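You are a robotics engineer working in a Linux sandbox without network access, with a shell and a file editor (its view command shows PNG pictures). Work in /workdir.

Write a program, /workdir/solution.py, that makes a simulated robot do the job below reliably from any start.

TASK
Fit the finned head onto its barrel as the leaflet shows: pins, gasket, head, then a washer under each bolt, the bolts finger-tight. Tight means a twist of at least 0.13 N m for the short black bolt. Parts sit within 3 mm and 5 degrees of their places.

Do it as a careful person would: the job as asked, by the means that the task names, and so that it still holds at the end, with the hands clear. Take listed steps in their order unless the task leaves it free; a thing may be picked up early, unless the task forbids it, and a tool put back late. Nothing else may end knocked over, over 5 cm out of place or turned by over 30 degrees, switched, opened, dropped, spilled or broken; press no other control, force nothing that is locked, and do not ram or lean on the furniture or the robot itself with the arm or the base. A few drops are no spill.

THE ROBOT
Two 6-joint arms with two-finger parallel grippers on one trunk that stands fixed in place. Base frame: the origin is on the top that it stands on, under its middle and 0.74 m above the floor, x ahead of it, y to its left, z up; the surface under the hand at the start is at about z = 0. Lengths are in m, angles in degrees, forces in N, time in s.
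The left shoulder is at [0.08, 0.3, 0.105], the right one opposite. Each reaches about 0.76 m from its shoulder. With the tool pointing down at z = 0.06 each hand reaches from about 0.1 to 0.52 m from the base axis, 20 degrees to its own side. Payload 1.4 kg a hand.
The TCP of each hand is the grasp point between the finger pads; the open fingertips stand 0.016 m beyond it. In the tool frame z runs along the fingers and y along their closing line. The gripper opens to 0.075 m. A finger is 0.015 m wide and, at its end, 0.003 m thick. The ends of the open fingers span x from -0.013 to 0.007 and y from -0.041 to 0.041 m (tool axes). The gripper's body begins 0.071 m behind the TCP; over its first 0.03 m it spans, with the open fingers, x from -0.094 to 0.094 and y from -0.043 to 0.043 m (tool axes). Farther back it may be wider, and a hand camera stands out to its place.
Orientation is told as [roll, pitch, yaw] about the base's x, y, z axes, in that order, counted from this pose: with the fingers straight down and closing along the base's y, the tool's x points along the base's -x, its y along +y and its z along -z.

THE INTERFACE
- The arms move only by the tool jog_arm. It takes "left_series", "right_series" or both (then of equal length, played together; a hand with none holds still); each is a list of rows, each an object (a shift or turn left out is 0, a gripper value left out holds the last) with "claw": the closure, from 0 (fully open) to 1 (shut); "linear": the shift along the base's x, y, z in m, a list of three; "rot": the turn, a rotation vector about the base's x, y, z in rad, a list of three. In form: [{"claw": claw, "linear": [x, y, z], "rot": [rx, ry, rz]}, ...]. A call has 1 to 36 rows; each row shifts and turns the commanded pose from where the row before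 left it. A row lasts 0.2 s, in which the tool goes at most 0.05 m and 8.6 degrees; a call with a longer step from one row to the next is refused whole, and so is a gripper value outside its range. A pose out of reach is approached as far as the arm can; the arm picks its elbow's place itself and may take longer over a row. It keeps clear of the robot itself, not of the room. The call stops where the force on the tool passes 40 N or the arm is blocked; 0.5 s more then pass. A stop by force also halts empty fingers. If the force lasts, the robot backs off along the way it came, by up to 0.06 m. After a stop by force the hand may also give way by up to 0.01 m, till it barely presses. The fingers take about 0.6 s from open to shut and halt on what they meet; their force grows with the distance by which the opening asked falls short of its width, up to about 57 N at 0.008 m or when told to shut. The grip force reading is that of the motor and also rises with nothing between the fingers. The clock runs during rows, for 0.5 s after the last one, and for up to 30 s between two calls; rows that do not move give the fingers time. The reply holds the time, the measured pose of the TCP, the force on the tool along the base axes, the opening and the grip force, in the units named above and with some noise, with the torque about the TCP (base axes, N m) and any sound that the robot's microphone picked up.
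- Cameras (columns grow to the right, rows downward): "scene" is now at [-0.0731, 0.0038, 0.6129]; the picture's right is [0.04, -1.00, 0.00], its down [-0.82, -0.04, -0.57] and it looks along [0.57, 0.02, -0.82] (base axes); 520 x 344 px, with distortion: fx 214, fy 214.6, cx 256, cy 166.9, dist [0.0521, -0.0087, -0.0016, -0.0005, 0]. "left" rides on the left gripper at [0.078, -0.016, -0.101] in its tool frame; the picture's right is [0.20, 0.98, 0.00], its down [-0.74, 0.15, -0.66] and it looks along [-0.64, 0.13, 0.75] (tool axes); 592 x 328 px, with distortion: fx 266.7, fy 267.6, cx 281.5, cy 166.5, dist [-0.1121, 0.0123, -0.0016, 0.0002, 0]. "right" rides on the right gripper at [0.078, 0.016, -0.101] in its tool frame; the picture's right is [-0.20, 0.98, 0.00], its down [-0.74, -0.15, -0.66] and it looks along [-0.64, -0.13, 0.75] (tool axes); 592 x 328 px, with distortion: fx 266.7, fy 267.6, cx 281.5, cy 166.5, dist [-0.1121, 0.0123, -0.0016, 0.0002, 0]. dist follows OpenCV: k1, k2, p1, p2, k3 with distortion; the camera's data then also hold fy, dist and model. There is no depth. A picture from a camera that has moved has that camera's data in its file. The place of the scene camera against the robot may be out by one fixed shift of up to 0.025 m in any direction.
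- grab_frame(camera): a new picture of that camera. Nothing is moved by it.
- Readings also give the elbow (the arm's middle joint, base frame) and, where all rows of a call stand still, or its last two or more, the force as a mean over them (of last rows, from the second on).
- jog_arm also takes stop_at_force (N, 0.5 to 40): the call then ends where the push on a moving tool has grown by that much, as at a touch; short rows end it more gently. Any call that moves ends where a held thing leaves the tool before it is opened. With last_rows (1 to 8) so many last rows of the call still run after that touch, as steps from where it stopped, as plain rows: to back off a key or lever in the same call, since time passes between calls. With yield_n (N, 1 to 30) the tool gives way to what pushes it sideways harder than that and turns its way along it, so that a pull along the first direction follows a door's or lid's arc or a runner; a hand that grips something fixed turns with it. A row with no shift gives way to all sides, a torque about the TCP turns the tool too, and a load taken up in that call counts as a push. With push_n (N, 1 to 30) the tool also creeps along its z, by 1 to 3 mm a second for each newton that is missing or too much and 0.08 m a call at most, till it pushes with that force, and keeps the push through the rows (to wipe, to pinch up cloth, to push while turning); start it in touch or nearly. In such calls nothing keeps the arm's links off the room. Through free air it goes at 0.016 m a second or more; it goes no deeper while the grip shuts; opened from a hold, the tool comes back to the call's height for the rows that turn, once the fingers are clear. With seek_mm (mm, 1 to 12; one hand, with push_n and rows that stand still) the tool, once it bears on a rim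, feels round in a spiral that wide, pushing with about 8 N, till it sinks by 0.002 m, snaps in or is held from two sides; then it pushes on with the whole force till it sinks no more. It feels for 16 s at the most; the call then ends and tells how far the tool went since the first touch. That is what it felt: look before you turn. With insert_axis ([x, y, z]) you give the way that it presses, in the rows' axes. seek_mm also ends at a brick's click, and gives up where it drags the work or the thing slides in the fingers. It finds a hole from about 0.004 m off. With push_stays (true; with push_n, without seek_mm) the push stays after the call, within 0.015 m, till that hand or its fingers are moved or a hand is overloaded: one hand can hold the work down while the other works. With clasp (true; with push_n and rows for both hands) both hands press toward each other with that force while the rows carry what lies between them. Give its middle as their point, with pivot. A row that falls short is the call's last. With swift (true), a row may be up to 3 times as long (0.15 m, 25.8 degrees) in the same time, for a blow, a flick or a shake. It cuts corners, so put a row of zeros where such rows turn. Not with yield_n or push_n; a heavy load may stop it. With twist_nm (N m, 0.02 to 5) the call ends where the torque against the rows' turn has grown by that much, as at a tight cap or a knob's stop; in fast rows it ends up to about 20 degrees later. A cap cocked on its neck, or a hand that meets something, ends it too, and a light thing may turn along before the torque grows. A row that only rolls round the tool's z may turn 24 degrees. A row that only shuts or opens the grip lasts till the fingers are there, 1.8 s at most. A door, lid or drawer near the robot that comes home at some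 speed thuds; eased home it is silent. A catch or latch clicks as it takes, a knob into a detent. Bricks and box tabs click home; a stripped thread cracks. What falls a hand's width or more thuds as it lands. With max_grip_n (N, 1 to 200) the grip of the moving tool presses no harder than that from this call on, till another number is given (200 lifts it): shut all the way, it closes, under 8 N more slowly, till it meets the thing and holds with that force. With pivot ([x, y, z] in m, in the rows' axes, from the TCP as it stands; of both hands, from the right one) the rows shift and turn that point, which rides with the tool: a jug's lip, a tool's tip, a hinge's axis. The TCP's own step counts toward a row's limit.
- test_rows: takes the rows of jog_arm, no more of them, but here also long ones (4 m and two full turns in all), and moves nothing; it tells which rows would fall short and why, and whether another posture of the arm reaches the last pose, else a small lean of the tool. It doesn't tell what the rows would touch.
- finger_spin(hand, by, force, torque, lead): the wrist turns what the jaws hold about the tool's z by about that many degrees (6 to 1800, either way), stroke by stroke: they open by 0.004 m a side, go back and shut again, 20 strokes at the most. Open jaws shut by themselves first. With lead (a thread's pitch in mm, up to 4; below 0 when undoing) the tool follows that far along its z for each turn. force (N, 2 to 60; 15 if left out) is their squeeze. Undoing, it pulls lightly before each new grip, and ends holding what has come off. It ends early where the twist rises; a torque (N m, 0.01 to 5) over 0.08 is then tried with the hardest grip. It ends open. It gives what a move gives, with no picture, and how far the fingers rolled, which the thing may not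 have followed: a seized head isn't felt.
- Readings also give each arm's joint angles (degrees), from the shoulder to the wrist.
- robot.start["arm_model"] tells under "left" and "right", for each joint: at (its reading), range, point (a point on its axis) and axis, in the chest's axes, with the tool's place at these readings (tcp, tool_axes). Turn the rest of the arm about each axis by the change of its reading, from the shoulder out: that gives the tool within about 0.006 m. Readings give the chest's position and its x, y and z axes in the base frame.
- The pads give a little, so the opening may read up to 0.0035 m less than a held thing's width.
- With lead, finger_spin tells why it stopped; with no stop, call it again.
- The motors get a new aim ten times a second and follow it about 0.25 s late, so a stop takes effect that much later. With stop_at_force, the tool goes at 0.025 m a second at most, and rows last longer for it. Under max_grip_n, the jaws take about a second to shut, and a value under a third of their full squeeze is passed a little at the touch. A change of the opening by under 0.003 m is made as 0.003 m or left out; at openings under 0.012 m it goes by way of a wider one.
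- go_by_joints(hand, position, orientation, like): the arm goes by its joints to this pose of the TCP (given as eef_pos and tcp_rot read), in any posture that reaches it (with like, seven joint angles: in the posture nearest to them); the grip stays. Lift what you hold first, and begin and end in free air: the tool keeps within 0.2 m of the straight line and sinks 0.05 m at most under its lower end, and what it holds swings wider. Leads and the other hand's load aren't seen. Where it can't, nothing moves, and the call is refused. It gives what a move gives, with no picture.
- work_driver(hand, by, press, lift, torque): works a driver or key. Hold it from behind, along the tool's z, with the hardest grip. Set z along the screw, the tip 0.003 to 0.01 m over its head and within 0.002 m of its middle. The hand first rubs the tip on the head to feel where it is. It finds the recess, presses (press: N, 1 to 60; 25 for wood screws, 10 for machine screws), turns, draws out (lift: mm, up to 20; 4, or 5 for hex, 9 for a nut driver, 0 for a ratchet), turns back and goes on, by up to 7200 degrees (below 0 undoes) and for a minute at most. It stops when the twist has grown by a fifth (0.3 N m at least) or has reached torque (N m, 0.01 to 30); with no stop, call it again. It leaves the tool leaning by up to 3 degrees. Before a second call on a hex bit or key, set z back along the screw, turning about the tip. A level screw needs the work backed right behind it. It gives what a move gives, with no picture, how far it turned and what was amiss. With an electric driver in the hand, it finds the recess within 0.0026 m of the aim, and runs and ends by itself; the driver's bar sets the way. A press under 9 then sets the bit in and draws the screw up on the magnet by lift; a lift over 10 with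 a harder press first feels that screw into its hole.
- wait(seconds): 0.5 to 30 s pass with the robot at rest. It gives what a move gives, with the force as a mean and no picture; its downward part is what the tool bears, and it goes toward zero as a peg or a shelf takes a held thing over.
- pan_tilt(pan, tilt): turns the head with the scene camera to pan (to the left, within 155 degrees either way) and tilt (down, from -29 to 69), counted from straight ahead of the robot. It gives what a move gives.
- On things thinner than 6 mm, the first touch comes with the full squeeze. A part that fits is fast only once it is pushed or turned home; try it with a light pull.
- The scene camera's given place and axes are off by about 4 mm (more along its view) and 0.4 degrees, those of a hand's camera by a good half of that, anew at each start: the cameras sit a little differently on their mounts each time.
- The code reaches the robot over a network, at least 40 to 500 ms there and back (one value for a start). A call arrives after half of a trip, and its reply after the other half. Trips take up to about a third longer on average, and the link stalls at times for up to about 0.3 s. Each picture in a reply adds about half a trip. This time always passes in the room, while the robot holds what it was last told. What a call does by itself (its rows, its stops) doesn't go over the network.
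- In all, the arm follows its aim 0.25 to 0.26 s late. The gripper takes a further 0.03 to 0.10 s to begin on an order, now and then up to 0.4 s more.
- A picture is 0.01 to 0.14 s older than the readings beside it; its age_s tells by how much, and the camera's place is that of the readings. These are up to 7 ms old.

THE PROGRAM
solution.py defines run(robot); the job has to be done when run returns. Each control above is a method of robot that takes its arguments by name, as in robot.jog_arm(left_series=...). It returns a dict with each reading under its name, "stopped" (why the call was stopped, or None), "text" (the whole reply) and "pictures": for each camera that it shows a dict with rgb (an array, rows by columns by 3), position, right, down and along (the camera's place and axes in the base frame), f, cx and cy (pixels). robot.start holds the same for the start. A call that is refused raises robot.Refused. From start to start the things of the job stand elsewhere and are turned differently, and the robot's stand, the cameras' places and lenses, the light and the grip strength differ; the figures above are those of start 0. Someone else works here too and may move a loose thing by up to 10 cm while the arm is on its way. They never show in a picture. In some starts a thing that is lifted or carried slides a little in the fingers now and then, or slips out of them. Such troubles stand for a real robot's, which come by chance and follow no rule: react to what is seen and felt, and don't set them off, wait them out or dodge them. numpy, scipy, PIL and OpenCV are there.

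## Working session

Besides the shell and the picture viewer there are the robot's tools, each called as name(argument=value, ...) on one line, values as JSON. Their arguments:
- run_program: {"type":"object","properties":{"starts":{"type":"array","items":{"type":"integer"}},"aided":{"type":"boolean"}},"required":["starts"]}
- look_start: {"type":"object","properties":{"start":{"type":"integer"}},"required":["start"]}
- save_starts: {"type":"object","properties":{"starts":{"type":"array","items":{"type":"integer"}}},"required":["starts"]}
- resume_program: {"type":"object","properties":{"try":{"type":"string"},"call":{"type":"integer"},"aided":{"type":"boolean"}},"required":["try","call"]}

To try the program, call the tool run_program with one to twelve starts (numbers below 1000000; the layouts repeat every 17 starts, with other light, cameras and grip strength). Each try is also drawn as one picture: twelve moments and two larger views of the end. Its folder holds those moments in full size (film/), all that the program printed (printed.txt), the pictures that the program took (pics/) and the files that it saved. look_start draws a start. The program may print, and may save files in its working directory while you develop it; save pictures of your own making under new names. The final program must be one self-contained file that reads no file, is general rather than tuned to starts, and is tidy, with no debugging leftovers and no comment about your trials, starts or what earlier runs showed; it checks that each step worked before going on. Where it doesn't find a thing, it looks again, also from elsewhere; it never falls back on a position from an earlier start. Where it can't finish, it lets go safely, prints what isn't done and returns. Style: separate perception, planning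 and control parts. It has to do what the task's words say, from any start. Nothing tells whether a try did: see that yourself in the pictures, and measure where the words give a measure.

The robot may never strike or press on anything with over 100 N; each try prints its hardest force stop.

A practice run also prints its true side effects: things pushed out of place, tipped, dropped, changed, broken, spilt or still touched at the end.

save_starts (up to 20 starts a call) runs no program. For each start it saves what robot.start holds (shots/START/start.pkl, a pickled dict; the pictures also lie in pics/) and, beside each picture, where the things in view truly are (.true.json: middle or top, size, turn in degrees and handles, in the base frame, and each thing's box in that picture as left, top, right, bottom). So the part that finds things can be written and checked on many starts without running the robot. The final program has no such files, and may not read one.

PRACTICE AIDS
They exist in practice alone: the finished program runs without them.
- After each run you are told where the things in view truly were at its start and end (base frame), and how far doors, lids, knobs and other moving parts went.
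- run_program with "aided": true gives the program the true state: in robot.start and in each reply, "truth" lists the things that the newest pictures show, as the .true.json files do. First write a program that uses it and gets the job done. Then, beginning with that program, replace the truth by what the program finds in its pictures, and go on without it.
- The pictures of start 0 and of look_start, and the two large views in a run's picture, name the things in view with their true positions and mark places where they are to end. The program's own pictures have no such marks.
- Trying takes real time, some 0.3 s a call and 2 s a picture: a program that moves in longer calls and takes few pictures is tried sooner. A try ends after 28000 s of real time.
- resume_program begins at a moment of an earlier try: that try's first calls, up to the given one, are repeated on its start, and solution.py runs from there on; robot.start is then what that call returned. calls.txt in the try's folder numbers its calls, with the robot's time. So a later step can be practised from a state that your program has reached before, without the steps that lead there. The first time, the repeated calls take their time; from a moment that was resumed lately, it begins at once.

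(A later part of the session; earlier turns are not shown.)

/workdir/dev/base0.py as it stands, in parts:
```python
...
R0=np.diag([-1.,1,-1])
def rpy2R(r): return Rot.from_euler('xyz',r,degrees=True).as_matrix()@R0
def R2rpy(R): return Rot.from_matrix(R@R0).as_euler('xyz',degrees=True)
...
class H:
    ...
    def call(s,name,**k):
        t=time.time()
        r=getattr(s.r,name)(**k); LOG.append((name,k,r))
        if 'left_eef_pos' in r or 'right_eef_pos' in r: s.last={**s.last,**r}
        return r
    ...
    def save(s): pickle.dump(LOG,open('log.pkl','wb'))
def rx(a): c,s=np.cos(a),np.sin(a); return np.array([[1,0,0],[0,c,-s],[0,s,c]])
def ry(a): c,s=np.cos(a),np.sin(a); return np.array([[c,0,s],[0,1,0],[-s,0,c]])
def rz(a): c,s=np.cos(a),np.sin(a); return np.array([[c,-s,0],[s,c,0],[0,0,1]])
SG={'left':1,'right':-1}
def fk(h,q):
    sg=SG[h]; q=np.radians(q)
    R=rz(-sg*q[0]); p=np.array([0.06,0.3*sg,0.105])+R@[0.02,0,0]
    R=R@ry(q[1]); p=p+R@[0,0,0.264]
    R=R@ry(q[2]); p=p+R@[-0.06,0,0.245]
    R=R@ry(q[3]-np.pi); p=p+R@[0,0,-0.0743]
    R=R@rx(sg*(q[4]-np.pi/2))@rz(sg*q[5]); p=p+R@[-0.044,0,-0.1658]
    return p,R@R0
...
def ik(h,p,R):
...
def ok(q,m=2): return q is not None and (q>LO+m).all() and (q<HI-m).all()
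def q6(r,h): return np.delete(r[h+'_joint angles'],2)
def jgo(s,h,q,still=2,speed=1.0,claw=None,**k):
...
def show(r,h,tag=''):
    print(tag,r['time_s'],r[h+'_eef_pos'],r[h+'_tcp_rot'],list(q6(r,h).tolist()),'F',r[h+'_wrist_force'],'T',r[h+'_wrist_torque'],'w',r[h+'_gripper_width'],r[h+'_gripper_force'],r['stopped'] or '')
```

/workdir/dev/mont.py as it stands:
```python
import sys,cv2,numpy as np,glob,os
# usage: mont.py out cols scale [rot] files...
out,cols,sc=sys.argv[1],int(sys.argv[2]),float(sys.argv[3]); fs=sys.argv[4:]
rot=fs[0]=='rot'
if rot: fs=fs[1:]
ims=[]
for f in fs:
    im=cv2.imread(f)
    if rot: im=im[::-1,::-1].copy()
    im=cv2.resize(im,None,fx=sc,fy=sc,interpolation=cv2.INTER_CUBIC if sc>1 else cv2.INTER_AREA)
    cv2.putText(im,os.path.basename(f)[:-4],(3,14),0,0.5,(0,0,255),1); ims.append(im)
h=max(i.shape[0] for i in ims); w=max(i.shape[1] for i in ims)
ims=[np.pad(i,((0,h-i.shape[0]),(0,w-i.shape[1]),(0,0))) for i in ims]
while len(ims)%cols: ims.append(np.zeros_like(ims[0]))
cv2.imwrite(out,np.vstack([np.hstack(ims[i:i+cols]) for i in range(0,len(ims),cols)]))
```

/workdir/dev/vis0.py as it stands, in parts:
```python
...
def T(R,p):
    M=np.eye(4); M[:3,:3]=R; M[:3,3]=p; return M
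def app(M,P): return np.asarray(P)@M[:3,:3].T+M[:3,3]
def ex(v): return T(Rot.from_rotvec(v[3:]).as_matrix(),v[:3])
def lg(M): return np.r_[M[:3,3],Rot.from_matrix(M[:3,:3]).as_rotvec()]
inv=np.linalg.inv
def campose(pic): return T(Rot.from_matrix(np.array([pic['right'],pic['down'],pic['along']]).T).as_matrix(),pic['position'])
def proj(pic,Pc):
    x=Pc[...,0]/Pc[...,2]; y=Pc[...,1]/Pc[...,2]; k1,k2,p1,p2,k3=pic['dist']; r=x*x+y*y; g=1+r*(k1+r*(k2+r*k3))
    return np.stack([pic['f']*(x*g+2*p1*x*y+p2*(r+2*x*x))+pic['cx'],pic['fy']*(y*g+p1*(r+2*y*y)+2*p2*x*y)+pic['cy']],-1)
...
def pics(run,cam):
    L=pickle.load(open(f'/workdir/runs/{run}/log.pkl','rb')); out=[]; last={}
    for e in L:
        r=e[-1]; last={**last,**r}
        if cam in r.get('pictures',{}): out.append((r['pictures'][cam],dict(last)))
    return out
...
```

View /workdir/v/a.png

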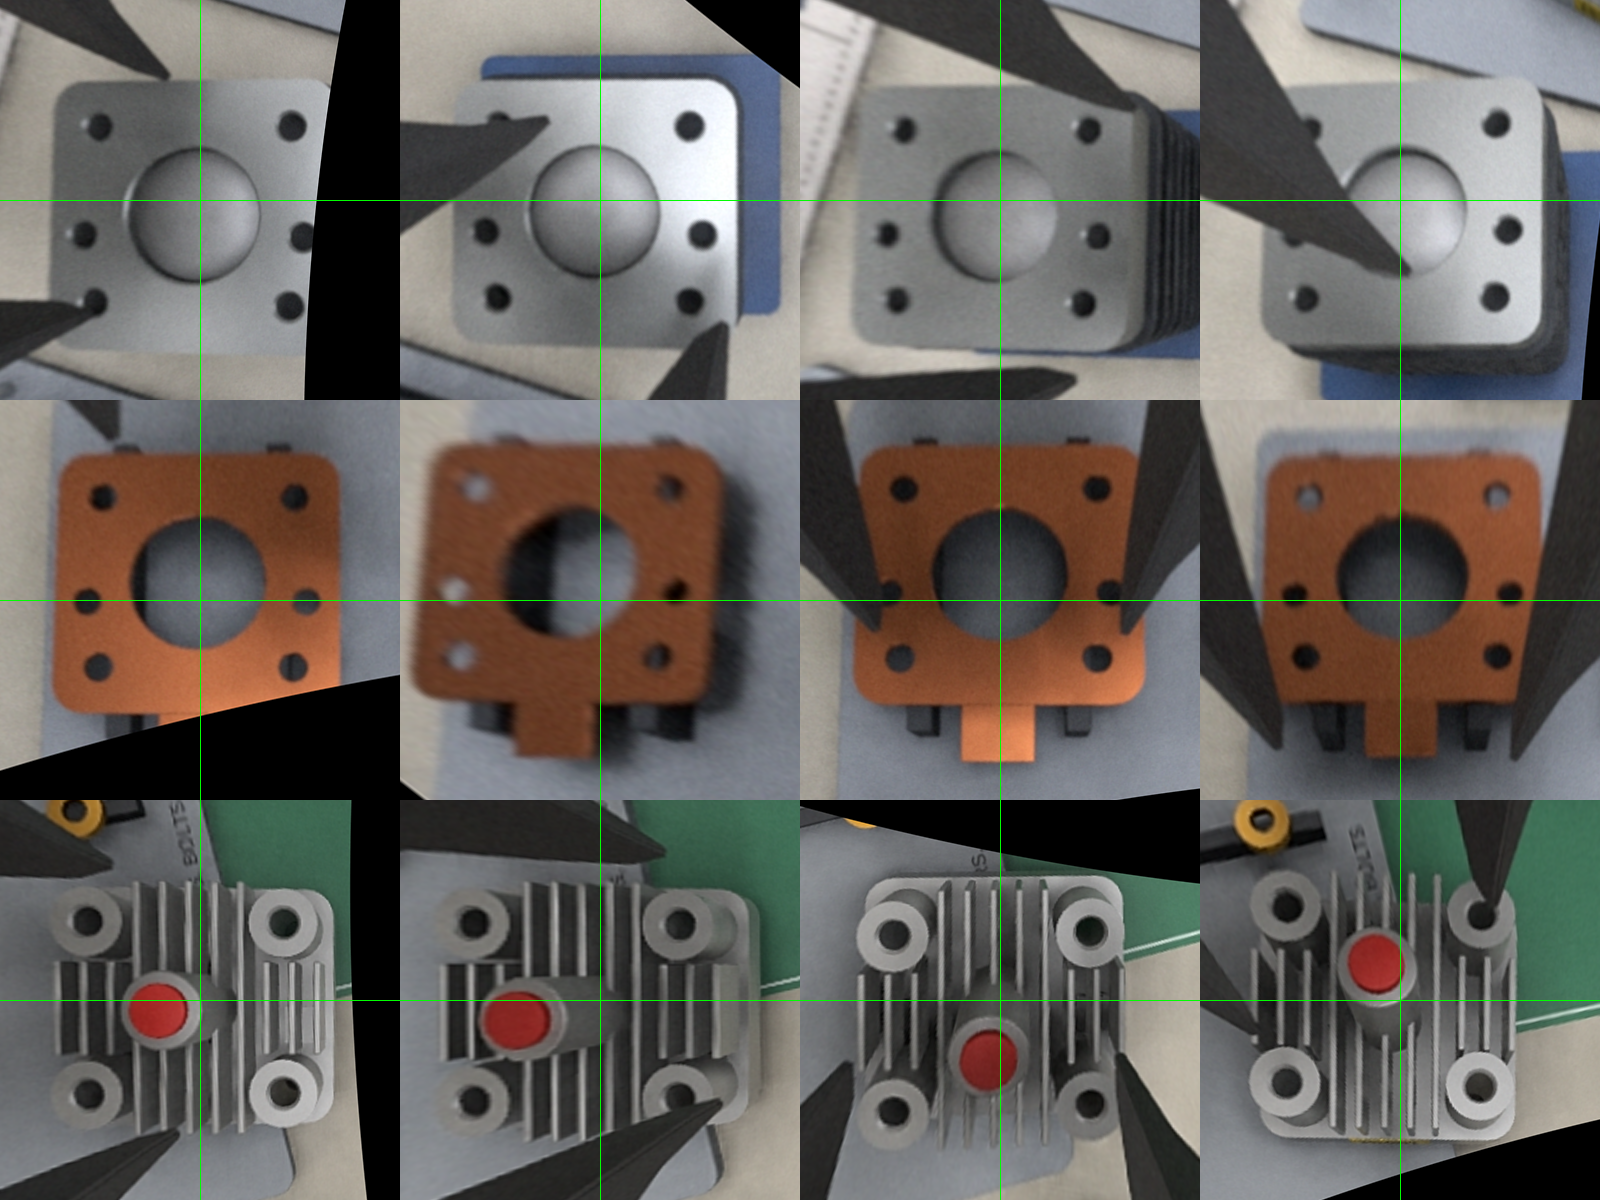

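```bash
cd /workdir/dev; cat > e3.py <<'EOF'
import sys
def run(robot):
    sys.stdout=open('out.txt','w')
    h=H(robot); rng=np.random.default_rng(1)
    tr={}
    for o in robot.start['truth']: tr.setdefault(o['name'],[]).append(o)
    B=np.array(tr['finned cylinder barrel'][0]['centre'])+[0,0,0.045]
    G=np.array(tr['copper head gasket'][0]['centre']); Hd=np.array(tr['finned cylinder head'][0]['centre'])
    Lf=tr['leaflet'][0]['centre'][0]-0.097
    def safe(a,q):
        p,R=fk(a,q)
        pts=p+np.array([[0,0.04,0.016],[0,-0.04,0.016],[0.1,0,-0.1],[0.08,0,-0.06],[-0.09,0,-0.07],[-0.04,0.05,-0.07],[-0.04,-0.05,-0.07],[-0.09,0,-0.2]])@R.T
        for x in pts:
            if x[2]<0.08 or x[0]>Lf+0.6*x[2]-0.04: return False
            if np.hypot(*(x-B)[:2])<0.11 and x[2]<0.115: return False
            if np.hypot(x[0],x[1])<0.1: return False
        return True
    def samples(a,t,n):
        out=[]
        for i in range(20000):
            R=rz(rng.uniform(-2.5,2.5))@ry(np.radians(rng.uniform(-40,15)))@rx(np.radians(rng.uniform(-15,15)))@R0
            c=np.array([-0.64,0.133*SG[a],0.754]); up=np.array([0.74,-0.15*SG[a],0.66])
            d=rng.uniform(0.14,0.25); p=t-R@(np.array([0.078,-0.016*SG[a],-0.1])+d*(c+0.2*up))
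            q=ik(a,p,R)
            if ok(q,3) and safe(a,q): out.append(q)
            if len(out)==n: break
        return out
    for a,ts in (('left',[(B,14),(G,8)]),('right',[(B,12),(Hd,8)])):
        home=ik(a,[0.33,0.27*SG[a],0.22],rpy2R([0,-25,0]))
        h.jgo(a,home)
        for t,n in ts:
            S=samples(a,t,n)
            while S:
                q0=q6(h.last,a); S.sort(key=lambda q:np.abs(q-q0).max()); q=S.pop(0)
                if not all(safe(a,q0+(q-q0)*s) for s in np.linspace(0.1,0.9,12)): h.jgo(a,home)
                h.jgo(a,q,still=4); r=h.call('wait',seconds=0.5); show(r,a); h.call('grab_frame',camera=a)
        h.jgo(a,home)
    h.save()
EOF
cat base0.py e3.py > ../solution.py
```

```text
(no output)
```

run_program(starts=[0,7,11], aided=true)

```text
start 0: the program ran to its end; ended at 185 s after 132 calls; force stops 0; side effects: none; picture: runs/005_start0/film.png
truly, at the start (base frame, m): finned cylinder barrel middle [0.321, 0.064, 0.045], turned -163.0 degrees; locating pin middle [0.311, 0.442, 0.012], turned -25.0 degrees; locating pin middle [0.44, 0.215, 0.02], turned 163.0 degrees; copper head gasket middle [0.379, 0.336, 0.023], turned -89.0 degrees; finned cylinder head middle [0.279, -0.151, 0.036], turned 166.0 degrees; thick washer middle [0.313, -0.247, 0.018], turned -90.0 degrees; thick washer middle [0.313, -0.297, 0.018], turned -90.0 degrees; thick washer middle [0.373, -0.247, 0.018], turned -90.0 degrees; thick washer middle [0.373, -0.297, 0.018], turned -90.0 degrees; short black bolt middle [0.443, -0.116, 0.037], turned -90.0 degrees; short black bolt middle [0.443, -0.166, 0.037], turned -90.0 degrees; short black bolt middle [0.425, -0.31, 0.016], turned 56.0 degrees; short black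 bolt middle [0.54, -0.212, 0.008], turned 44.0 degrees; gasket board middle [0.378, 0.301, 0.011], turned -89.0 degrees; bolt board middle [0.368, -0.191, 0.019], turned -90.0 degrees; leaflet middle [0.609, 0.106, 0.133], turned -89.0 degrees
truly, at the end (base frame, m): finned cylinder barrel middle [0.321, 0.064, 0.045], turned -163.0 degrees; locating pin middle [0.311, 0.442, 0.012], turned -25.0 degrees; locating pin middle [0.44, 0.215, 0.02], turned 163.0 degrees; copper head gasket middle [0.379, 0.336, 0.023], turned -89.0 degrees; finned cylinder head middle [0.279, -0.151, 0.036], turned 166.0 degrees; thick washer middle [0.313, -0.247, 0.018], turned -90.0 degrees; thick washer middle [0.313, -0.297, 0.018], turned -90.0 degrees; thick washer middle [0.373, -0.247, 0.018], turned -90.0 degrees; thick washer middle [0.373, -0.297, 0.018], turned -90.0 degrees; short black bolt middle [0.443, -0.116, 0.037], turned -90.0 degrees; short black bolt middle [0.443, -0.166, 0.037], turned -90.0 degrees; short black bolt middle [0.425, -0.31, 0.016], turned 56.0 degrees; short black bolt middle [0.54, -0.212, 0.008], turned 44.0 degrees; bolt board middle [0.368, -0.191, 0.019], turned -90.0 degrees; gasket board middle [0.378, 0.301, 0.011], turned -89.0 degrees; leaflet middle [0.609, 0.106, 0.133], turned -89.0 degrees

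start 7: the program ran to its end; ended at 217 s after 133 calls; force stops 1, the hardest at 57 N; side effects: none; picture: runs/005_start7/film.png
truly, at the start (base frame, m): finned cylinder barrel middle [0.277, 0.073, 0.045], turned 18.0 degrees; locating pin middle [0.185, 0.234, 0.02], turned 34.0 degrees; locating pin middle [0.328, 0.415, 0.012], turned -12.0 degrees; copper head gasket middle [0.269, 0.339, 0.023], turned -90.0 degrees; finned cylinder head middle [0.187, -0.126, 0.036], turned 117.0 degrees; thick washer middle [0.213, -0.247, 0.018], turned -90.0 degrees; thick washer middle [0.213, -0.297, 0.018], turned -90.0 degrees; thick washer middle [0.273, -0.247, 0.018], turned -90.0 degrees; thick washer middle [0.273, -0.297, 0.018], turned -90.0 degrees; short black bolt middle [0.308, -0.094, 0.016], turned 76.0 degrees; short black bolt middle [0.404, -0.102, 0.008], turned 161.0 degrees; short black bolt middle [0.343, -0.216, 0.037], turned -90.0 degrees; short black bolt middle [0.264, -0.346, 0.008], turned -44.0 degrees; gasket board middle [0.268, 0.304, 0.011], turned -90.0 degrees; bolt board middle [0.268, -0.191, 0.019], turned -90.0 degrees; leaflet middle [0.521, 0.027, 0.133], turned -87.0 degrees
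truly, at the end (base frame, m): finned cylinder barrel middle [0.277, 0.073, 0.045], turned 18.0 degrees; locating pin middle [0.185, 0.234, 0.02], turned 34.0 degrees; locating pin middle [0.328, 0.415, 0.012], turned -12.0 degrees; copper head gasket middle [0.269, 0.339, 0.023], turned -90.0 degrees; finned cylinder head middle [0.187, -0.126, 0.036], turned 117.0 degrees; thick washer middle [0.213, -0.247, 0.018], turned -90.0 degrees; thick washer middle [0.213, -0.297, 0.018], turned -90.0 degrees; thick washer middle [0.273, -0.247, 0.018], turned -90.0 degrees; thick washer middle [0.273, -0.297, 0.018], turned -90.0 degrees; short black bolt middle [0.308, -0.094, 0.016], turned 76.0 degrees; short black bolt middle [0.404, -0.102, 0.008], turned 161.0 degrees; short black bolt middle [0.343, -0.216, 0.037], turned -90.0 degrees; short black bolt middle [0.264, -0.346, 0.008], turned -44.0 degrees; bolt board middle [0.268, -0.191, 0.019], turned -90.0 degrees; gasket board middle [0.268, 0.304, 0.011], turned -90.0 degrees; leaflet middle [0.521, 0.027, 0.133], turned -87.0 degrees

start 11: the program ran to its end; ended at 152 s after 131 calls; force stops 0; side effects: none; picture: runs/005_start11/film.png
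truly, at the start (base frame, m): finned cylinder barrel middle [0.293, 0.021, 0.045], turned 158.0 degrees; locating pin middle [0.381, 0.377, 0.012], turned -3.0 degrees; copper head gasket middle [0.309, 0.279, 0.023], turned -89.0 degrees; finned cylinder head middle [0.232, -0.185, 0.036], turned -114.0 degrees; thick washer middle [0.263, -0.297, 0.018], turned -90.0 degrees; thick washer middle [0.263, -0.347, 0.018], turned -90.0 degrees; thick washer middle [0.323, -0.297, 0.018], turned -90.0 degrees; thick washer middle [0.323, -0.347, 0.018], turned -90.0 degrees; short black bolt middle [0.393, -0.166, 0.037], turned -90.0 degrees; short black bolt middle [0.314, -0.401, 0.008], turned -4.0 degrees; short black bolt middle [0.337, -0.205, 0.016], turned 7.0 degrees; short black bolt middle [0.395, -0.349, 0.016], turned -169.0 degrees; bolt board middle [0.318, -0.241, 0.019], turned -90.0 degrees; gasket board middle [0.308, 0.244, 0.011], turned -89.0 degrees; leaflet middle [0.551, -0.054, 0.133], turned -93.0 degrees; white wiping cloth middle [0.254, -0.673, 0.018], its own corners [[0.295, -0.757, 0.001], [0.218, -0.72, 0.001], [0.207, -0.673, 0.001], [0.29, -0.543, 0.001]], 30% lying open
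truly, at the end (base frame, m): finned cylinder barrel middle [0.293, 0.021, 0.045], turned 158.0 degrees; locating pin middle [0.274, 0.367, 0.012], turned 4.0 degrees; locating pin middle [0.381, 0.377, 0.012], turned -3.0 degrees; copper head gasket middle [0.309, 0.279, 0.023], turned -89.0 degrees; finned cylinder head middle [0.232, -0.185, 0.036], turned -114.0 degrees; thick washer middle [0.263, -0.297, 0.018], turned -90.0 degrees; thick washer middle [0.263, -0.347, 0.018], turned -90.0 degrees; thick washer middle [0.323, -0.297, 0.018], turned -90.0 degrees; thick washer middle [0.323, -0.347, 0.018], turned -90.0 degrees; short black bolt middle [0.393, -0.166, 0.037], turned -90.0 degrees; short black bolt middle [0.314, -0.401, 0.008], turned -4.0 degrees; short black bolt middle [0.337, -0.205, 0.016], turned 7.0 degrees; short black bolt middle [0.395, -0.349, 0.016], turned -169.0 degrees; bolt board middle [0.318, -0.241, 0.019], turned -90.0 degrees; gasket board middle [0.308, 0.244, 0.011], turned -89.0 degrees; leaflet middle [0.551, -0.054, 0.133], turned -93.0 degrees
```

```bash
cd /workdir; ls runs
```

```text
002_start1
003_start0
004_start0
005_start0
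005_start11
005_start7
```

```bash
cd /workdir/dev; grep -n -v "0.075 [0-9.]* $" ../runs/005_start7/out.txt | head -3; python3 - <<'EOF'
import pickle
L=pickle.load(open('../runs/005_start7/log.pkl','rb'))
for e in L:
    r=e[-1]
    if r.get('stopped'): print(r['text'][:900])
EOF
cat >> vis0.py <<'EOF'
def circle(cx,cy,z,r,n=None,pol=0):
    n=n or max(16,int(2*np.pi*r/0.002)); a=np.arange(n)*2*np.pi/n
    return np.c_[cx+r*np.cos(a),cy+r*np.sin(a),np.full(n,z),-np.sin(a),np.cos(a),np.zeros(n),np.full(n,pol)]
def line(a,b,step=0.003,pol=0):
    a=np.array(a,float);b=np.array(b,float); L=np.linalg.norm(b-a); n=max(2,int(L/step)); s=(np.arange(n)+.5)/n
    return np.c_[a+np.outer(s,b-a),np.tile((b-a)/L,(n,1)),np.full(n,pol)]
def rrect(hx,hy,r,z,pol=0,cy=0):
    out=[]
    for k,(sx,sy) in enumerate([(1,1),(-1,1),(-1,-1),(1,-1)]):
        c=circle(sx*(hx-r),sy*(hy-r)+cy,z,r,24,pol); out.append(c[k*6:k*6+6])
    out+=[line([hx,-hy+r+cy,z],[hx,hy-r+cy,z],pol=pol),line([hx-r,hy+cy,z],[-hx+r,hy+cy,z],pol=pol),line([-hx,hy-r+cy,z],[-hx,-hy+r+cy,z],pol=pol),line([-hx+r,-hy+cy,z],[hx-r,-hy+cy,z],pol=pol)]
    return np.vstack(out)
def measure(pic,M,E,reach,mask=None):
    """returns target uv, normal, weight"""
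    img=pic.setdefault('sm',cv2.GaussianBlur(pic['rgb'].astype(np.float32),(0,0),0.7))
    Pc=app(M,E[:,:3]); uv=proj(pic,Pc); t=proj(pic,app(M,E[:,:3]+1e-4*E[:,3:6]))-uv; t/=np.linalg.norm(t,axis=1)[:,None]
    n=np.c_[t[:,1],-t[:,0]]   # points to the left of tangent (inside of ccw loops seen from above)
    s=np.arange(-reach-1,reach+1.01,0.5); xy=(uv[:,None]+s[None,:,None]*n[:,None]).astype(np.float32)
    prof=cv2.remap(img,xy[...,0],xy[...,1],cv2.INTER_CUBIC,borderMode=cv2.BORDER_REPLICATE)
    d=prof[:,2:]-prof[:,:-2]; g=np.linalg.norm(d,axis=2)/1.73; s=s[1:-1]
    pol=E[:,6]; g=np.where((pol[:,None]*d.sum(2))<0,0,g)
    pk=(g[:,1:-1]>=g[:,2:])&(g[:,1:-1]>=g[:,:-2]); sc=np.where(pk,g[:,1:-1]*np.exp(-0.5*(s[1:-1]/(0.7*reach))**2),0)
    i=sc.argmax(1)+1; k=np.arange(len(i)); a,b,c=g[k,i-1],g[k,i],g[k,i+1]
    off=s[i]+0.25*(a-c)/np.minimum(a-2*b+c,-1e-6)
    H,W=img.shape[:2]; okk=(sc.max(1)>2.5)&(Pc[:,2]>0.02)&(uv[:,0]>2)&(uv[:,0]<W-3)&(uv[:,1]>2)&(uv[:,1]<H-3)&(np.hypot(Pc[:,0],Pc[:,1])<1.9*Pc[:,2])
    if mask is not None: okk&=~mask[np.clip(uv[:,1].round().astype(int),0,H-1),np.clip(uv[:,0].round().astype(int),0,W-1)]
    return uv+off[:,None]*n,n,np.where(okk,np.minimum(b/12,1),0)
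def track(pic,M,E,reaches=(10,8,6,4,3,2,2),mask=None,prior=(0.02,0.1)):
    M0=M
    for reach in reaches:
        tg,n,w=measure(pic,M,E,reach,mask)
        for it in range(3):
            f=lambda M:((proj(pic,app(M,E[:,:3]))-tg)*n).sum(1)
            r=f(M); J=np.stack([(f(M@ex(1e-5*e))-r)/1e-5 for e in np.eye(6)],1)
            ww=w/(1+(r/(0.25*reach))**2)
            Wp=np.diag(1/np.repeat(prior,3)**2)*4
            M=M@ex(-np.linalg.solve((J.T*ww)@J+Wp,(J.T*ww)@r+Wp@lg(inv(M0)@M)))
    r=f(M)
    return M,((w>0)&(np.abs(r)<0.8)).mean(),(tg,n,ww,r,(J.T*ww)@J)
def draw(pic,M,E,sc=2,im=None,col=(0,255,0)):
    if im is None: im=cv2.resize(pic['rgb'],None,fx=sc,fy=sc,interpolation=cv2.INTER_CUBIC)
    Pc=app(M,E[:,:3]); Pc=Pc[(Pc[:,2]>0.01)&(np.hypot(Pc[:,0],Pc[:,1])<1.9*Pc[:,2])]
    for u,v in (proj(pic,Pc)+0.5)*sc-0.5: cv2.circle(im,(int(round(u)),int(round(v))),0 if sc<3 else 1,col,-1)
    return im
def grid(ims,cols):
    ims=list(ims)
    while len(ims)%cols: ims.append(np.zeros_like(ims[0]))
    return np.vstack([np.hstack(ims[i:i+cols]) for i in range(0,len(ims),cols)])
def truth(r,name): return [o for o in r['truth'] if o['name']==name]
def deck(z,g=(0.038,0.034,0.043,-0.008,0.0055,0.0053,0.026,0.056,0.052,0.012),pol=-1):
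    bx,by,px,py,rb,rp,rc,hx,hy,rr=g
    return np.vstack([circle(sx*bx,sy*by,z,rb,20,pol) for sx in (1,-1) for sy in (1,-1)]+[circle(sx*px,py,z,rp,20,pol) for sx in (1,-1)]+[circle(0,0,z,rc,60),rrect(hx,hy,rr,z)])
EOF
cat > g2.py <<'EOF'
exec(open('vis0.py').read())
ims=[]
for run in ('005_start0','005_start7','005_start11'):
  for cam,sl in (('left',slice(1,15)),('right',slice(1,13))):
    P=pics(run,cam); o=truth(P[0][1],'finned cylinder barrel')[0]
    O=T(rz(np.radians(o['yaw'])),o['centre'][:2]+[0.09])
    for pic,r in P[sl][:4]:
        ims.append(draw(pic,inv(campose(pic))@O,deck(0),1)[::-1,::-1])
save('../v/a.png',grid(ims[::2],3))
EOF
python3 g2.py
```

```text
1: 6.8 [0.2592, 0.1208, 0.156] [-4.8, -22.8, -60.4] [37.2, -9.6, 106.4, 63.8, 76.8, -21.9] F [1.2, -0.1, 1.1] T [0.05, 0.03, 0.05] w 0.0751 0.1 
2: 10.8 [0.2548, 0.0953, 0.1541] [0.8, -10.6, -65.3] [47.6, 2.2, 94.9, 72.6, 87.6, -17.4] F [-0.6, 0.9, -1.8] T [-0.06, 0.01, -0.02] w 0.0751 0.0 
3: 15.1 [0.2481, 0.0879, 0.148] [9.5, -15.5, -53.7] [54.0, -2.2, 101.3, 65.5, 99.6, 0.3] F [1.6, -1.8, 1.1] T [0.02, 0.03, -0.06] w 0.0751 0.0 
time_s: 206.2
left_eef_pos: [0.3271, 0.2712, 0.2186]
left_tcp_rot: [-0.1, -25.8, 0.5]
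left_wrist_force: [0.3, -0.7, -0.4]
left_wrist_torque: [0.0, 0.03, 0.0]
left_gripper_width: 0.0751
left_gripper_force: 0.1
left_joint angles: [7.0, -11.2, 0.0, 94.0, 71.6, 93.2, 6.8]
left_elbow: [0.029, 0.304, 0.3638]
right_eef_pos: [0.1359, -0.1882, 0.1374]
right_tcp_rot: [-20.7, -26.7, 61.4]
right_wrist_force: [1.2, 0.6, 1.4]
right_wrist_torque: [-0.21, 0.14, 0.04]
right_gripper_width: 0.0751
right_gripper_force: 0.0
right_joint angles: [85.2, -40.6, 0.0, 130.2, 74.2, 119.6, 24.5]
right_elbow: [0.047, -0.451, 0.305]
right joints allow a turn about the tool's z of: [110.0, -10.0]
chest position: [-0.0001, -0.0, 0.105]
chest axes: [[1.0, 0.0, 0.0], [0.0, 1.0, 0.0], [0.0, 0.0, 1.0]]
head pan, tilt: [-3.1, 56.2]
stops so far: 1, the hardest at 57 N
stopped in row 14 (right hand): the force on the tool pas
```

View /workdir/v/a.png

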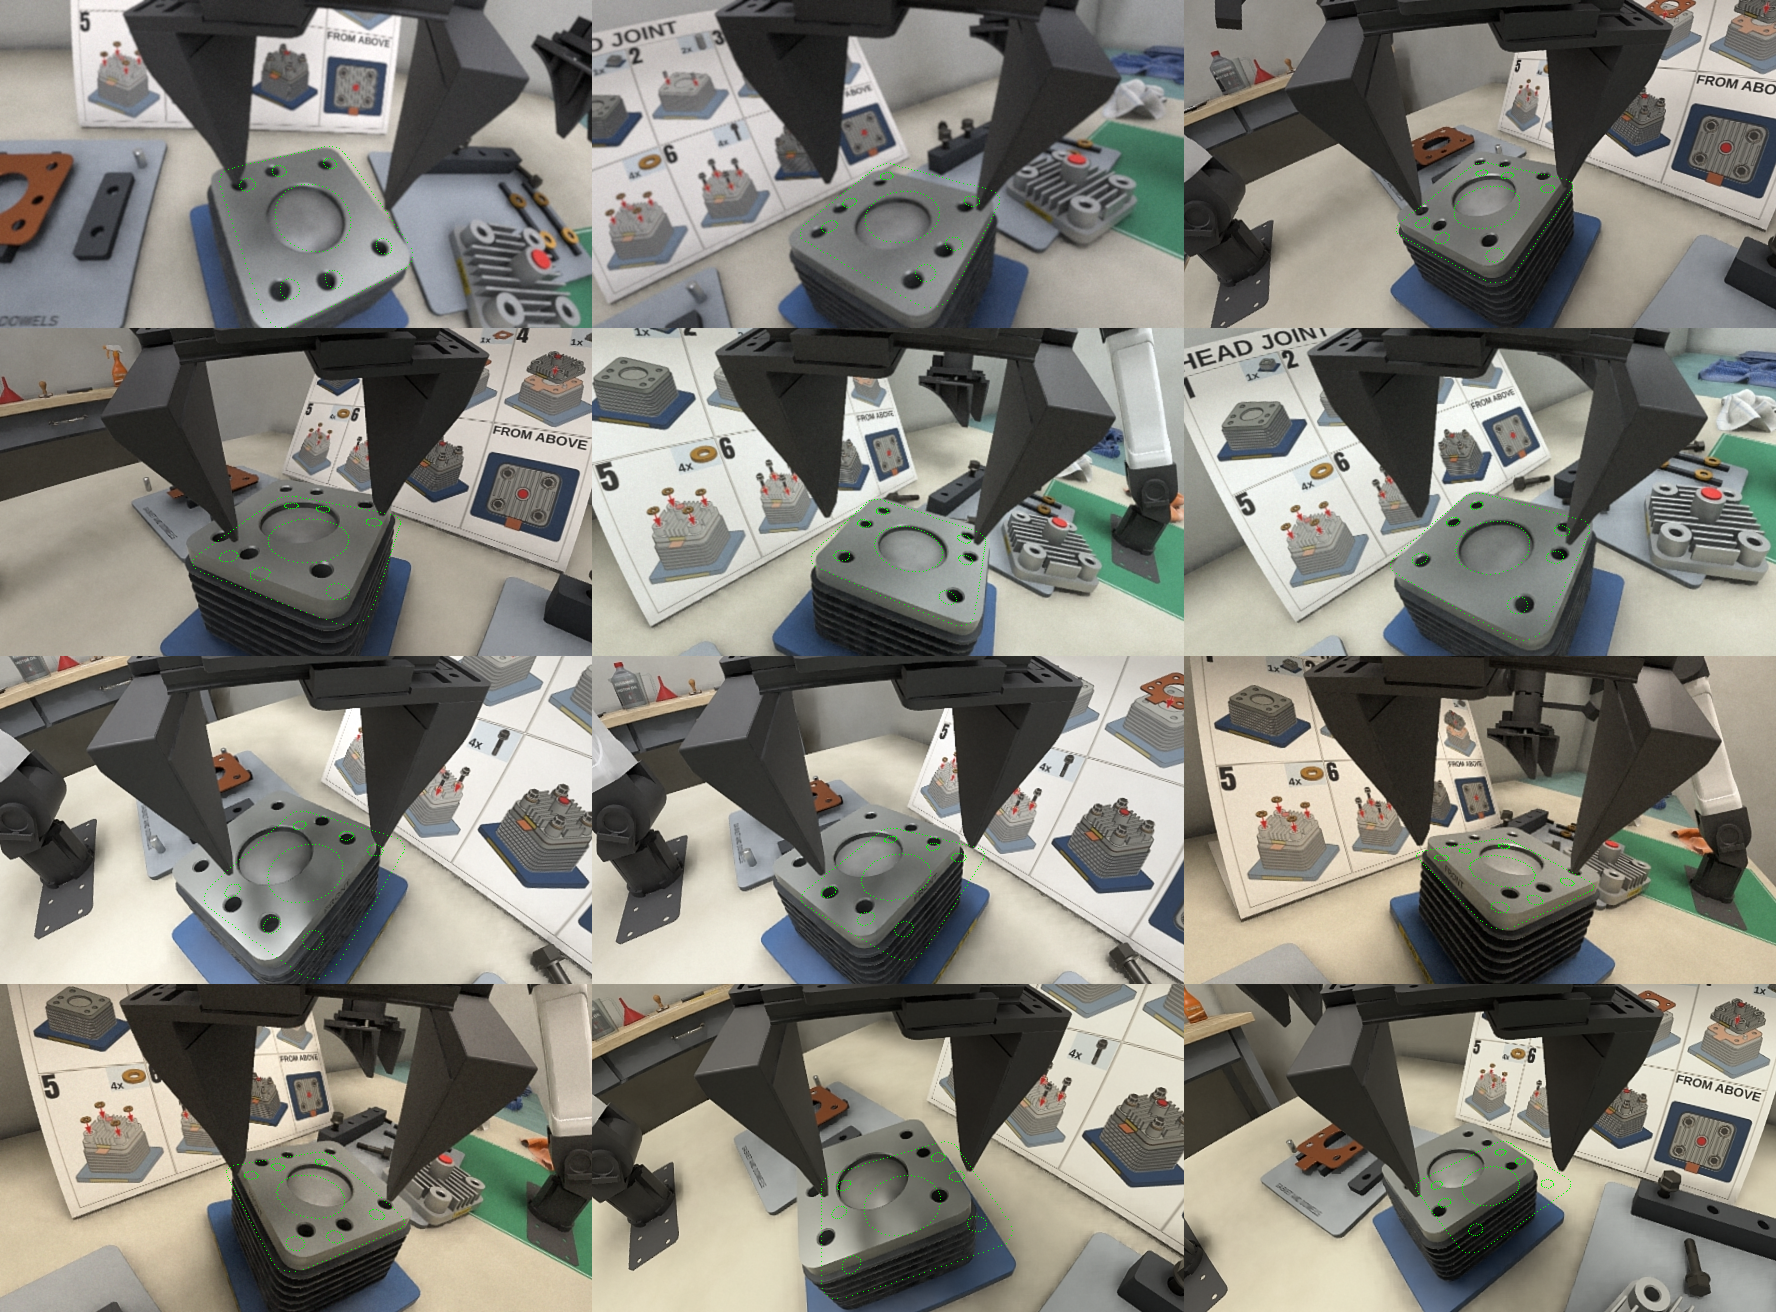

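```bash
cd /workdir/dev; cat >> base0.py <<'EOF'
def jac(h,q):
    p,R=fk(h,q); J=np.zeros((6,6))
    for i in range(6):
        d=np.zeros(6); d[i]=1e-3; p2,R2=fk(h,q+d); J[:,i]=np.r_[p2-p,Rot.from_matrix(R2@R.T).as_rotvec()]/1e-3
    return J
def qfit(r,h):
    q=q6(r,h); p,R=fk(h,q); J=jac(h,q)
    e=np.r_[np.array(r[h+'_eef_pos'])-p,Rot.from_matrix(rpy2R(r[h+'_tcp_rot'])@R.T).as_rotvec()]
    W=np.array([1/5e-5]*3+[1/np.radians(0.04)]*3)
    return q+np.linalg.lstsq(np.vstack([J*W[:,None],np.eye(6)/0.04]),np.r_[e*W,np.zeros(6)],rcond=None)[0]
def row(a,b): return {'linear':list(b[0]-a[0]),'rot':list(Rot.from_matrix(b[1]@a[1].T).as_rotvec())}
EOF
cat > e4.py <<'EOF'
import sys
def run(robot):
    sys.stdout=open('out.txt','w'); np.set_printoptions(precision=2,suppress=True,linewidth=200)
    h=H(robot)
    def sync(a,q):
        p,R=fk(a,q); r=h.call('go_by_joints',hand=a,position=list(p),orientation=list(R2rpy(R)),like=list(np.insert(q,2,0)))
        print('sync',r['time_s'],qfit(r,a)-q,r['stopped'])
        r=h.call('wait',seconds=1.0); print('    ',r['time_s'],qfit(r,a)-q)
    for a,p in (('right',[0.36,-0.12,0.14]),('left',[0.30,0.3,0.1])):
        q0=ik(a,p,rpy2R([0,-20,15])); sync(a,q0); qc=q0.copy()
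        for j in range(6):
            out=[]
            for s in [1]*6+[-1]*12+[1]*6:
                qn=qc.copy(); qn[j]+=0.4*s
                r=h.call('jog_arm',**{a+'_series':[row(fk(a,qc),fk(a,qn)),{},{}]}); qc=qn
                tau=jac(a,qc).T@np.r_[r[a+'_wrist_force'],r[a+'_wrist_torque']]*57.3
                out.append([(qc-q0)[j],(qfit(r,a)-q0)[j],tau[j]])
            print(a,'joint',j); print(np.array(out).T)
    for a in ('left','right'):
        sync(a,ik(a,[0.2,0.42*SG[a],0.1],rpy2R([0,0,150*SG[a]]) if 0 else rpy2R([0,0,110*SG[a]])))
        for c in (0,0.3,0.6,0.77,0.87,1.0,0.87,0.6):
            r=h.call('jog_arm',**{a+'_series':[{'claw':c},{},{},{}]}); print(c,r[a+'_gripper_width'],r[a+'_gripper_force']); h.call('grab_frame',camera=a)
    # look at each other
    sync('left',ik('left',[0.3,0.12,0.16],rpy2R([0,0,0])))
    for p,o in (([0.3,-0.05,0.2],[50,0,90]),([0.3,-0.1,0.22],[0,-45,90])):
        R=rz(np.radians(90))@ry(np.radians(-40))@R0
        q=ik('right',p,R); print(q)
        if ok(q): sync('right',q); h.call('grab_frame',camera='right')
    for y in (-90,90):
        sync('left',ik('left',[0.3,0.12,0.16],rpy2R([0,0,y*0.9]))); h.call('grab_frame',camera='right')
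    h.save()
EOF
cat base0.py e4.py > ../solution.py
```

```text
(no output)
```

run_program(starts=[7])

```text
start 7: the program ran to its end; ended at 503 s after 342 calls; force stops 0; side effects: none; picture: runs/006_start7/film.png
truly, at the start (base frame, m): finned cylinder barrel middle [0.277, 0.073, 0.045], turned 18.0 degrees; locating pin middle [0.185, 0.234, 0.02], turned 34.0 degrees; locating pin middle [0.328, 0.415, 0.012], turned -12.0 degrees; copper head gasket middle [0.269, 0.339, 0.023], turned -90.0 degrees; finned cylinder head middle [0.187, -0.126, 0.036], turned 117.0 degrees; thick washer middle [0.213, -0.247, 0.018], turned -90.0 degrees; thick washer middle [0.213, -0.297, 0.018], turned -90.0 degrees; thick washer middle [0.273, -0.247, 0.018], turned -90.0 degrees; thick washer middle [0.273, -0.297, 0.018], turned -90.0 degrees; short black bolt middle [0.308, -0.094, 0.016], turned 76.0 degrees; short black bolt middle [0.404, -0.102, 0.008], turned 161.0 degrees; short black bolt middle [0.343, -0.216, 0.037], turned -90.0 degrees; short black bolt middle [0.264, -0.346, 0.008], turned -44.0 degrees; gasket board middle [0.268, 0.304, 0.011], turned -90.0 degrees; bolt board middle [0.268, -0.191, 0.019], turned -90.0 degrees; leaflet middle [0.521, 0.027, 0.133], turned -87.0 degrees
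truly, at the end (base frame, m): finned cylinder barrel middle [0.277, 0.073, 0.045], turned 18.0 degrees; locating pin middle [0.185, 0.234, 0.02], turned 34.0 degrees; locating pin middle [0.328, 0.415, 0.012], turned -12.0 degrees; copper head gasket middle [0.269, 0.339, 0.023], turned -90.0 degrees; finned cylinder head middle [0.187, -0.126, 0.036], turned 117.0 degrees; thick washer middle [0.213, -0.247, 0.018], turned -90.0 degrees; thick washer middle [0.213, -0.297, 0.018], turned -90.0 degrees; thick washer middle [0.273, -0.247, 0.018], turned -90.0 degrees; thick washer middle [0.273, -0.297, 0.018], turned -90.0 degrees; short black bolt middle [0.308, -0.094, 0.016], turned 76.0 degrees; short black bolt middle [0.404, -0.102, 0.008], turned 161.0 degrees; short black bolt middle [0.343, -0.216, 0.037], turned -90.0 degrees; short black bolt middle [0.264, -0.346, 0.008], turned -44.0 degrees; bolt board middle [0.268, -0.191, 0.019], turned -90.0 degrees; gasket board middle [0.268, 0.304, 0.011], turned -90.0 degrees; leaflet middle [0.521, 0.027, 0.133], turned -87.0 degrees
```

```bash
cd /workdir; cat runs/006_start7/out.txt | sed -e 's/  */ /g'
```

```text
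sync 1.3 [-0.24 0.94 -1.37 2.51 -2.13 -1.75] None
 3.2 [-0. 0.93 -0.7 0.62 -0.71 -0.31]
right joint 0
[[ 0.4 0.8 1.2 1.6 2. 2.4 2. 1.6 1.2 0.8 0.4 0. -0.4 -0.8 -1.2 -1.6 -2. -2.4 -2. -1.6 -1.2 -0.8 -0.4 0. ]
 [ 0.17 0.3 0.78 1.33 1.65 2.03 1.95 1.8 1.68 1.25 0.9 0.37 -0. -0.31 -0.78 -1.06 -1.52 -1.98 -1.84 -1.59 -1.48 -0.97 -0.71 -0.25]
 [ 0.18 -0.5 -0.13 -0.39 -0.28 -0.02 -0.09 0.14 -0.32 -0.03 0.01 0.11 0.18 0.3 -0.09 0.17 0.06 0.24 0.16 -0.05 -0.33 -0.04 0.02 0.05]]
right joint 1
[[ 0.4 0.8 1.2 1.6 2. 2.4 2. 1.6 1.2 0.8 0.4 0. -0.4 -0.8 -1.2 -1.6 -2. -2.4 -2. -1.6 -1.2 -0.8 -0.4 0. ]
 [ 0.74 0.78 0.77 0.79 0.86 1.48 1.45 1.46 1.46 1.43 1.42 1.19 1.06 0.79 -0.19 -0.18 -0.31 -1.23 -1.22 -1.22 -1.15 -1.15 -1.14 -1.05]
 [-0.01 0.33 0.01 0.26 -0.15 -0.2 -0.24 -0.12 -0.39 -0.04 -0.02 -0.12 0.29 0.29 -0.24 0.01 0.1 0. -0.1 -0.02 0.37 0.18 -0.2 0.03]]
right joint 2
[[ 0.4 0.8 1.2 1.6 2. 2.4 2. 1.6 1.2 0.8 0.4 0. -0.4 -0.8 -1.2 -1.6 -2. -2.4 -2. -1.6 -1.2 -0.8 -0.4 0. ]
 [-0.16 0.09 0.8 0.88 1.76 1.78 1.8 1.78 1.74 1.71 1.49 1.08 0.67 0.18 -0.33 -0.4 -1.08 -1.15 -1.15 -1.19 -1.19 -1.13 -0.99 -0.81]
 [-0.19 -0.14 0.06 -0.21 0.2 -0.34 0.28 0.15 0.8 0.85 0.84 0.61 0.58 0.85 0.9 1.08 0.36 0.4 0.81 -0.07 0.03 -0.35 -0.59 -0.2 ]]
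right joint 3
[[ 0.4 0.8 1.2 1.6 2. 2.4 2. 1.6 1.2 0.8 0.4 0. -0.4 -0.8 -1.2 -1.6 -2. -2.4 -2. -1.6 -1.2 -0.8 -0.4 0. ]
 [ 0.16 0.52 0.86 1.36 1.36 2.06 2.07 2.02 2.02 1.39 0.87 0.68 -0.06 -0.07 -0.57 -1.15 -1.2 -1.64 -1.75 -1.72 -1.51 -1.28 -1.18 -0.3 ]
 [-0.18 -0.15 -0.04 0.09 -0.3 0.02 -0.06 -0.09 -0.02 -0.21 -0.16 0.2 0.09 0.43 -0.01 0. 0.16 -0.05 -0.29 -0.02 0.04 -0.04 -0.1 -0.04]]
right joint 4
[[ 0.4 0.8 1.2 1.6 2. 2.4 2. 1.6 1.2 0.8 0.4 0. -0.4 -0.8 -1.2 -1.6 -2. -2.4 -2. -1.6 -1.2 -0.8 -0.4 0. ]
 [-0.3 0.35 0.37 0.86 0.9 1.53 1.57 1.54 1.43 1.43 0.96 0.56 0.54 0.09 -0.32 -1.04 -1.04 -1.45 -1.44 -1.35 -1.34 -1.33 -1.12 -1.12]
 [ 0.06 -0.01 -0.17 0.05 -0.09 -0.08 0.02 0.04 -0.18 0.01 0.03 -0.06 0.16 0.09 0.05 0.01 0.04 -0.01 0.07 0.02 0.04 -0.04 0.03 -0.07]]
right joint 5
[[ 0.4 0.8 1.2 1.6 2. 2.4 2. 1.6 1.2 0.8 0.4 0. -0.4 -0.8 -1.2 -1.6 -2. -2.4 -2. -1.6 -1.2 -0.8 -0.4 0. ]
 [-0.01 0.25 0.57 0.87 1.26 1.75 1.77 1.7 1.65 1.48 0.98 0.42 0.16 -0.23 -0.61 -0.94 -1.44 -1.87 -1.87 -1.86 -1.82 -1.56 -1.05 -0.52]
 [-0.02 0. 0.03 0.01 -0.07 -0.03 -0.04 -0.05 -0.06 0.04 0.02 0.03 0.01 -0.06 0.01 0.02 0.03 -0.02 0.03 -0.01 -0.05 -0.02 -0.07 -0.02]]
sync 219.3 [-0.34 1. -1.23 3.17 -0.89 -1.4 ] None
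 221.2 [-0.29 0.99 -1.15 1.06 -0.52 -0.43]
left joint 0
[[ 0.4 0.8 1.2 1.6 2. 2.4 2. 1.6 1.2 0.8 0.4 0. -0.4 -0.8 -1.2 -1.6 -2. -2.4 -2. -1.6 -1.2 -0.8 -0.4 0. ]
 [ 0.12 0.56 1. 1.43 1.59 2.15 1.97 1.8 1.75 1.37 0.62 0.57 0.18 -0.58 -0.66 -1.44 -1.44 -1.86 -1.84 -1.82 -1.51 -1.05 -1.01 -0.18]
 [ 0. -0.16 -0.07 -0.38 -0.07 -0.2 -0.27 0.07 0.08 0.11 0.18 0.05 0. 0.07 0.11 0.13 0.45 0.16 0.04 0.18 -0.25 -0.1 -0.17 -0.3 ]]
left joint 1
[[ 0.4 0.8 1.2 1.6 2. 2.4 2. 1.6 1.2 0.8 0.4 0. -0.4 -0.8 -1.2 -1.6 -2. -2.4 -2. -1.6 -1.2 -0.8 -0.4 0. ]
 [ 0.6 0.61 0.85 0.84 1.43 1.98 1.98 1.93 1.89 1.89 1.28 0.64 0.64 -0.04 -0.65 -0.65 -1.32 -1.39 -1.4 -1.39 -1.35 -1.17 -1.16 -0.38]
 [-0.21 -0.22 -0.15 -0.33 -0.03 0.01 -0.02 -0.02 0.07 -0.22 -0.08 -0.22 -0.06 -0.07 -0.02 0.01 0.06 0.06 0. -0.29 -0.18 -0.12 -0.21 -0.02]]
left joint 2
[[ 0.4 0.8 1.2 1.6 2. 2.4 2. 1.6 1.2 0.8 0.4 0. -0.4 -0.8 -1.2 -1.6 -2. -2.4 -2. -1.6 -1.2 -0.8 -0.4 0. ]
 [-0.18 -0.07 0.39 0.84 1.26 1.53 1.55 1.54 1.58 1.54 1.5 1.11 0.54 0.47 -0.32 -0.43 -1.16 -1.21 -1.27 -1.29 -1.27 -1.24 -1.13 -1.09]
 [-0.35 -0.23 -0.28 -0.31 -0.04 -0.19 0.14 0.3 -0.03 0.31 0.42 1.09 0.77 0.75 0.3 0.31 0.79 0.61 0.36 0.38 0.2 -0.16 -0.17 -0.55]]
left joint 3
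[[ 0.4 0.8 1.2 1.6 2. 2.4 2. 1.6 1.2 0.8 0.4 0. -0.4 -0.8 -1.2 -1.6 -2. -2.4 -2. -1.6 -1.2 -0.8 -0.4 0. ]
 [ 0.47 0.51 0.59 1.11 1.14 1.7 1.72 1.69 1.68 1.6 1.29 1.02 0.49 0.41 -0.26 -0.45 -1.1 -1.21 -1.36 -1.35 -1.34 -1.32 -1.09 -0.73]
 [-0.07 -0.21 0. -0.05 -0.24 0.08 -0.36 -0.2 0.07 0.06 0.1 0.03 0.04 0.06 0.17 0.06 0. -0.03 0. 0.01 -0. 0.06 -0.05 -0.13]]
left joint 4
[[ 0.4 0.8 1.2 1.6 2. 2.4 2. 1.6 1.2 0.8 0.4 0. -0.4 -0.8 -1.2 -1.6 -2. -2.4 -2. -1.6 -1.2 -0.8 -0.4 0. ]
 [-0.19 0.38 0.41 0.9 1.36 1.85 1.78 1.77 1.7 1.31 0.88 0.86 0.46 0.01 -0.3 -0.69 -1.24 -1.49 -1.58 -1.44 -1.47 -1.37 -0.82 -0.8 ]
 [ 0.14 -0.13 0.09 -0.01 -0.01 0.16 0.01 -0.15 0.02 0.15 0.13 0.04 0.02 0.13 0.12 0.16 -0.01 0.15 -0.02 -0.04 0.07 -0.06 -0.01 -0.06]]
left joint 5
[[ 0.4 0.8 1.2 1.6 2. 2.4 2. 1.6 1.2 0.8 0.4 0. -0.4 -0.8 -1.2 -1.6 -2. -2.4 -2. -1.6 -1.2 -0.8 -0.4 0. ]
 [-0.08 0.29 0.29 1. 1.05 2.02 1.93 1.93 1.7 1.3 1.26 0.75 -0.01 -0. -0.49 -0.49 -1.2 -1.91 -1.85 -1.85 -1.66 -1.6 -1.15 -0.7 ]
 [-0.06 -0.03 -0.05 -0.05 -0.03 -0.03 0.03 0.07 0.02 0.03 0.03 -0.05 0.01 0.03 -0.04 0.01 -0.02 0.02 0.03 -0. -0.01 -0.08 0.01 -0.03]]
sync 437.4 [ 0.62 -0.36 -0.09 -1.43 1.42 -2.69] None
 439.2 [ 0.43 -0.43 -0.04 -0.48 0.81 -0.28]
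0 0.0751 0.0
0.3 0.0529 0.1
0.6 0.03 0.0
0.77 0.017 0.1
0.87 0.01 0.1
1.0 0.0 41.5
0.87 0.01 0.0
0.6 0.03 0.1
sync 460.6 [ 0.24 0.64 -0.77 -0.38 1.11 -1.86] None
 462.5 [ 0.15 0.61 -0.75 -0.3 0.68 -0.45]
0 0.0751 0.0
0.3 0.0529 0.1
0.6 0.03 0.0
0.77 0.017 0.0
0.87 0.01 0.1
1.0 0.0 42.1
0.87 0.01 0.0
0.6 0.03 0.1
sync 483.9 [-0.34 -0.99 1.28 -1.43 -0.81 1.35] None
 485.8 [-0.07 -0.88 1.03 -0.56 -0.54 0.64]
[ 36.43 -0.33 92. 61.84 58.86 -46.07]
sync 487.9 [-0.2 -0.81 1. 0.34 1.55 3.42] None
 489.8 [-0.07 -0.57 0.9 0.34 0.72 0.42]
[ 27.91 -3.5 89.74 72.32 55.39 -55.34]
sync 491.5 [ 0.28 1.2 0.95 -2.06 1.53 1.85] None
 493.4 [ 0.06 0.79 0.83 -0.41 0.8 0.45]
sync 495.5 [-0.32 -0.21 -0.12 -0.24 -0.52 5.87] None
 497.4 [-0.28 -0.18 -0.14 -0.25 -0.54 0.88]
sync 499.9 [ 0.38 1.03 -0.8 0.72 -0.43 -5.14] None
 501.8 [ 0.33 0.97 -0.64 0.58 -0.4 -0.56]
```

```bash
cd /workdir; P=runs/006_start7/pics; python3 dev/mont.py v/a.png 3 1 rot $(ls $P/*_left.png | sed -n '2p;4p;6p') $(ls $P/*_right.png | sed -n '2p;5p;7p;10,13p')
```

```text
(no output)
```

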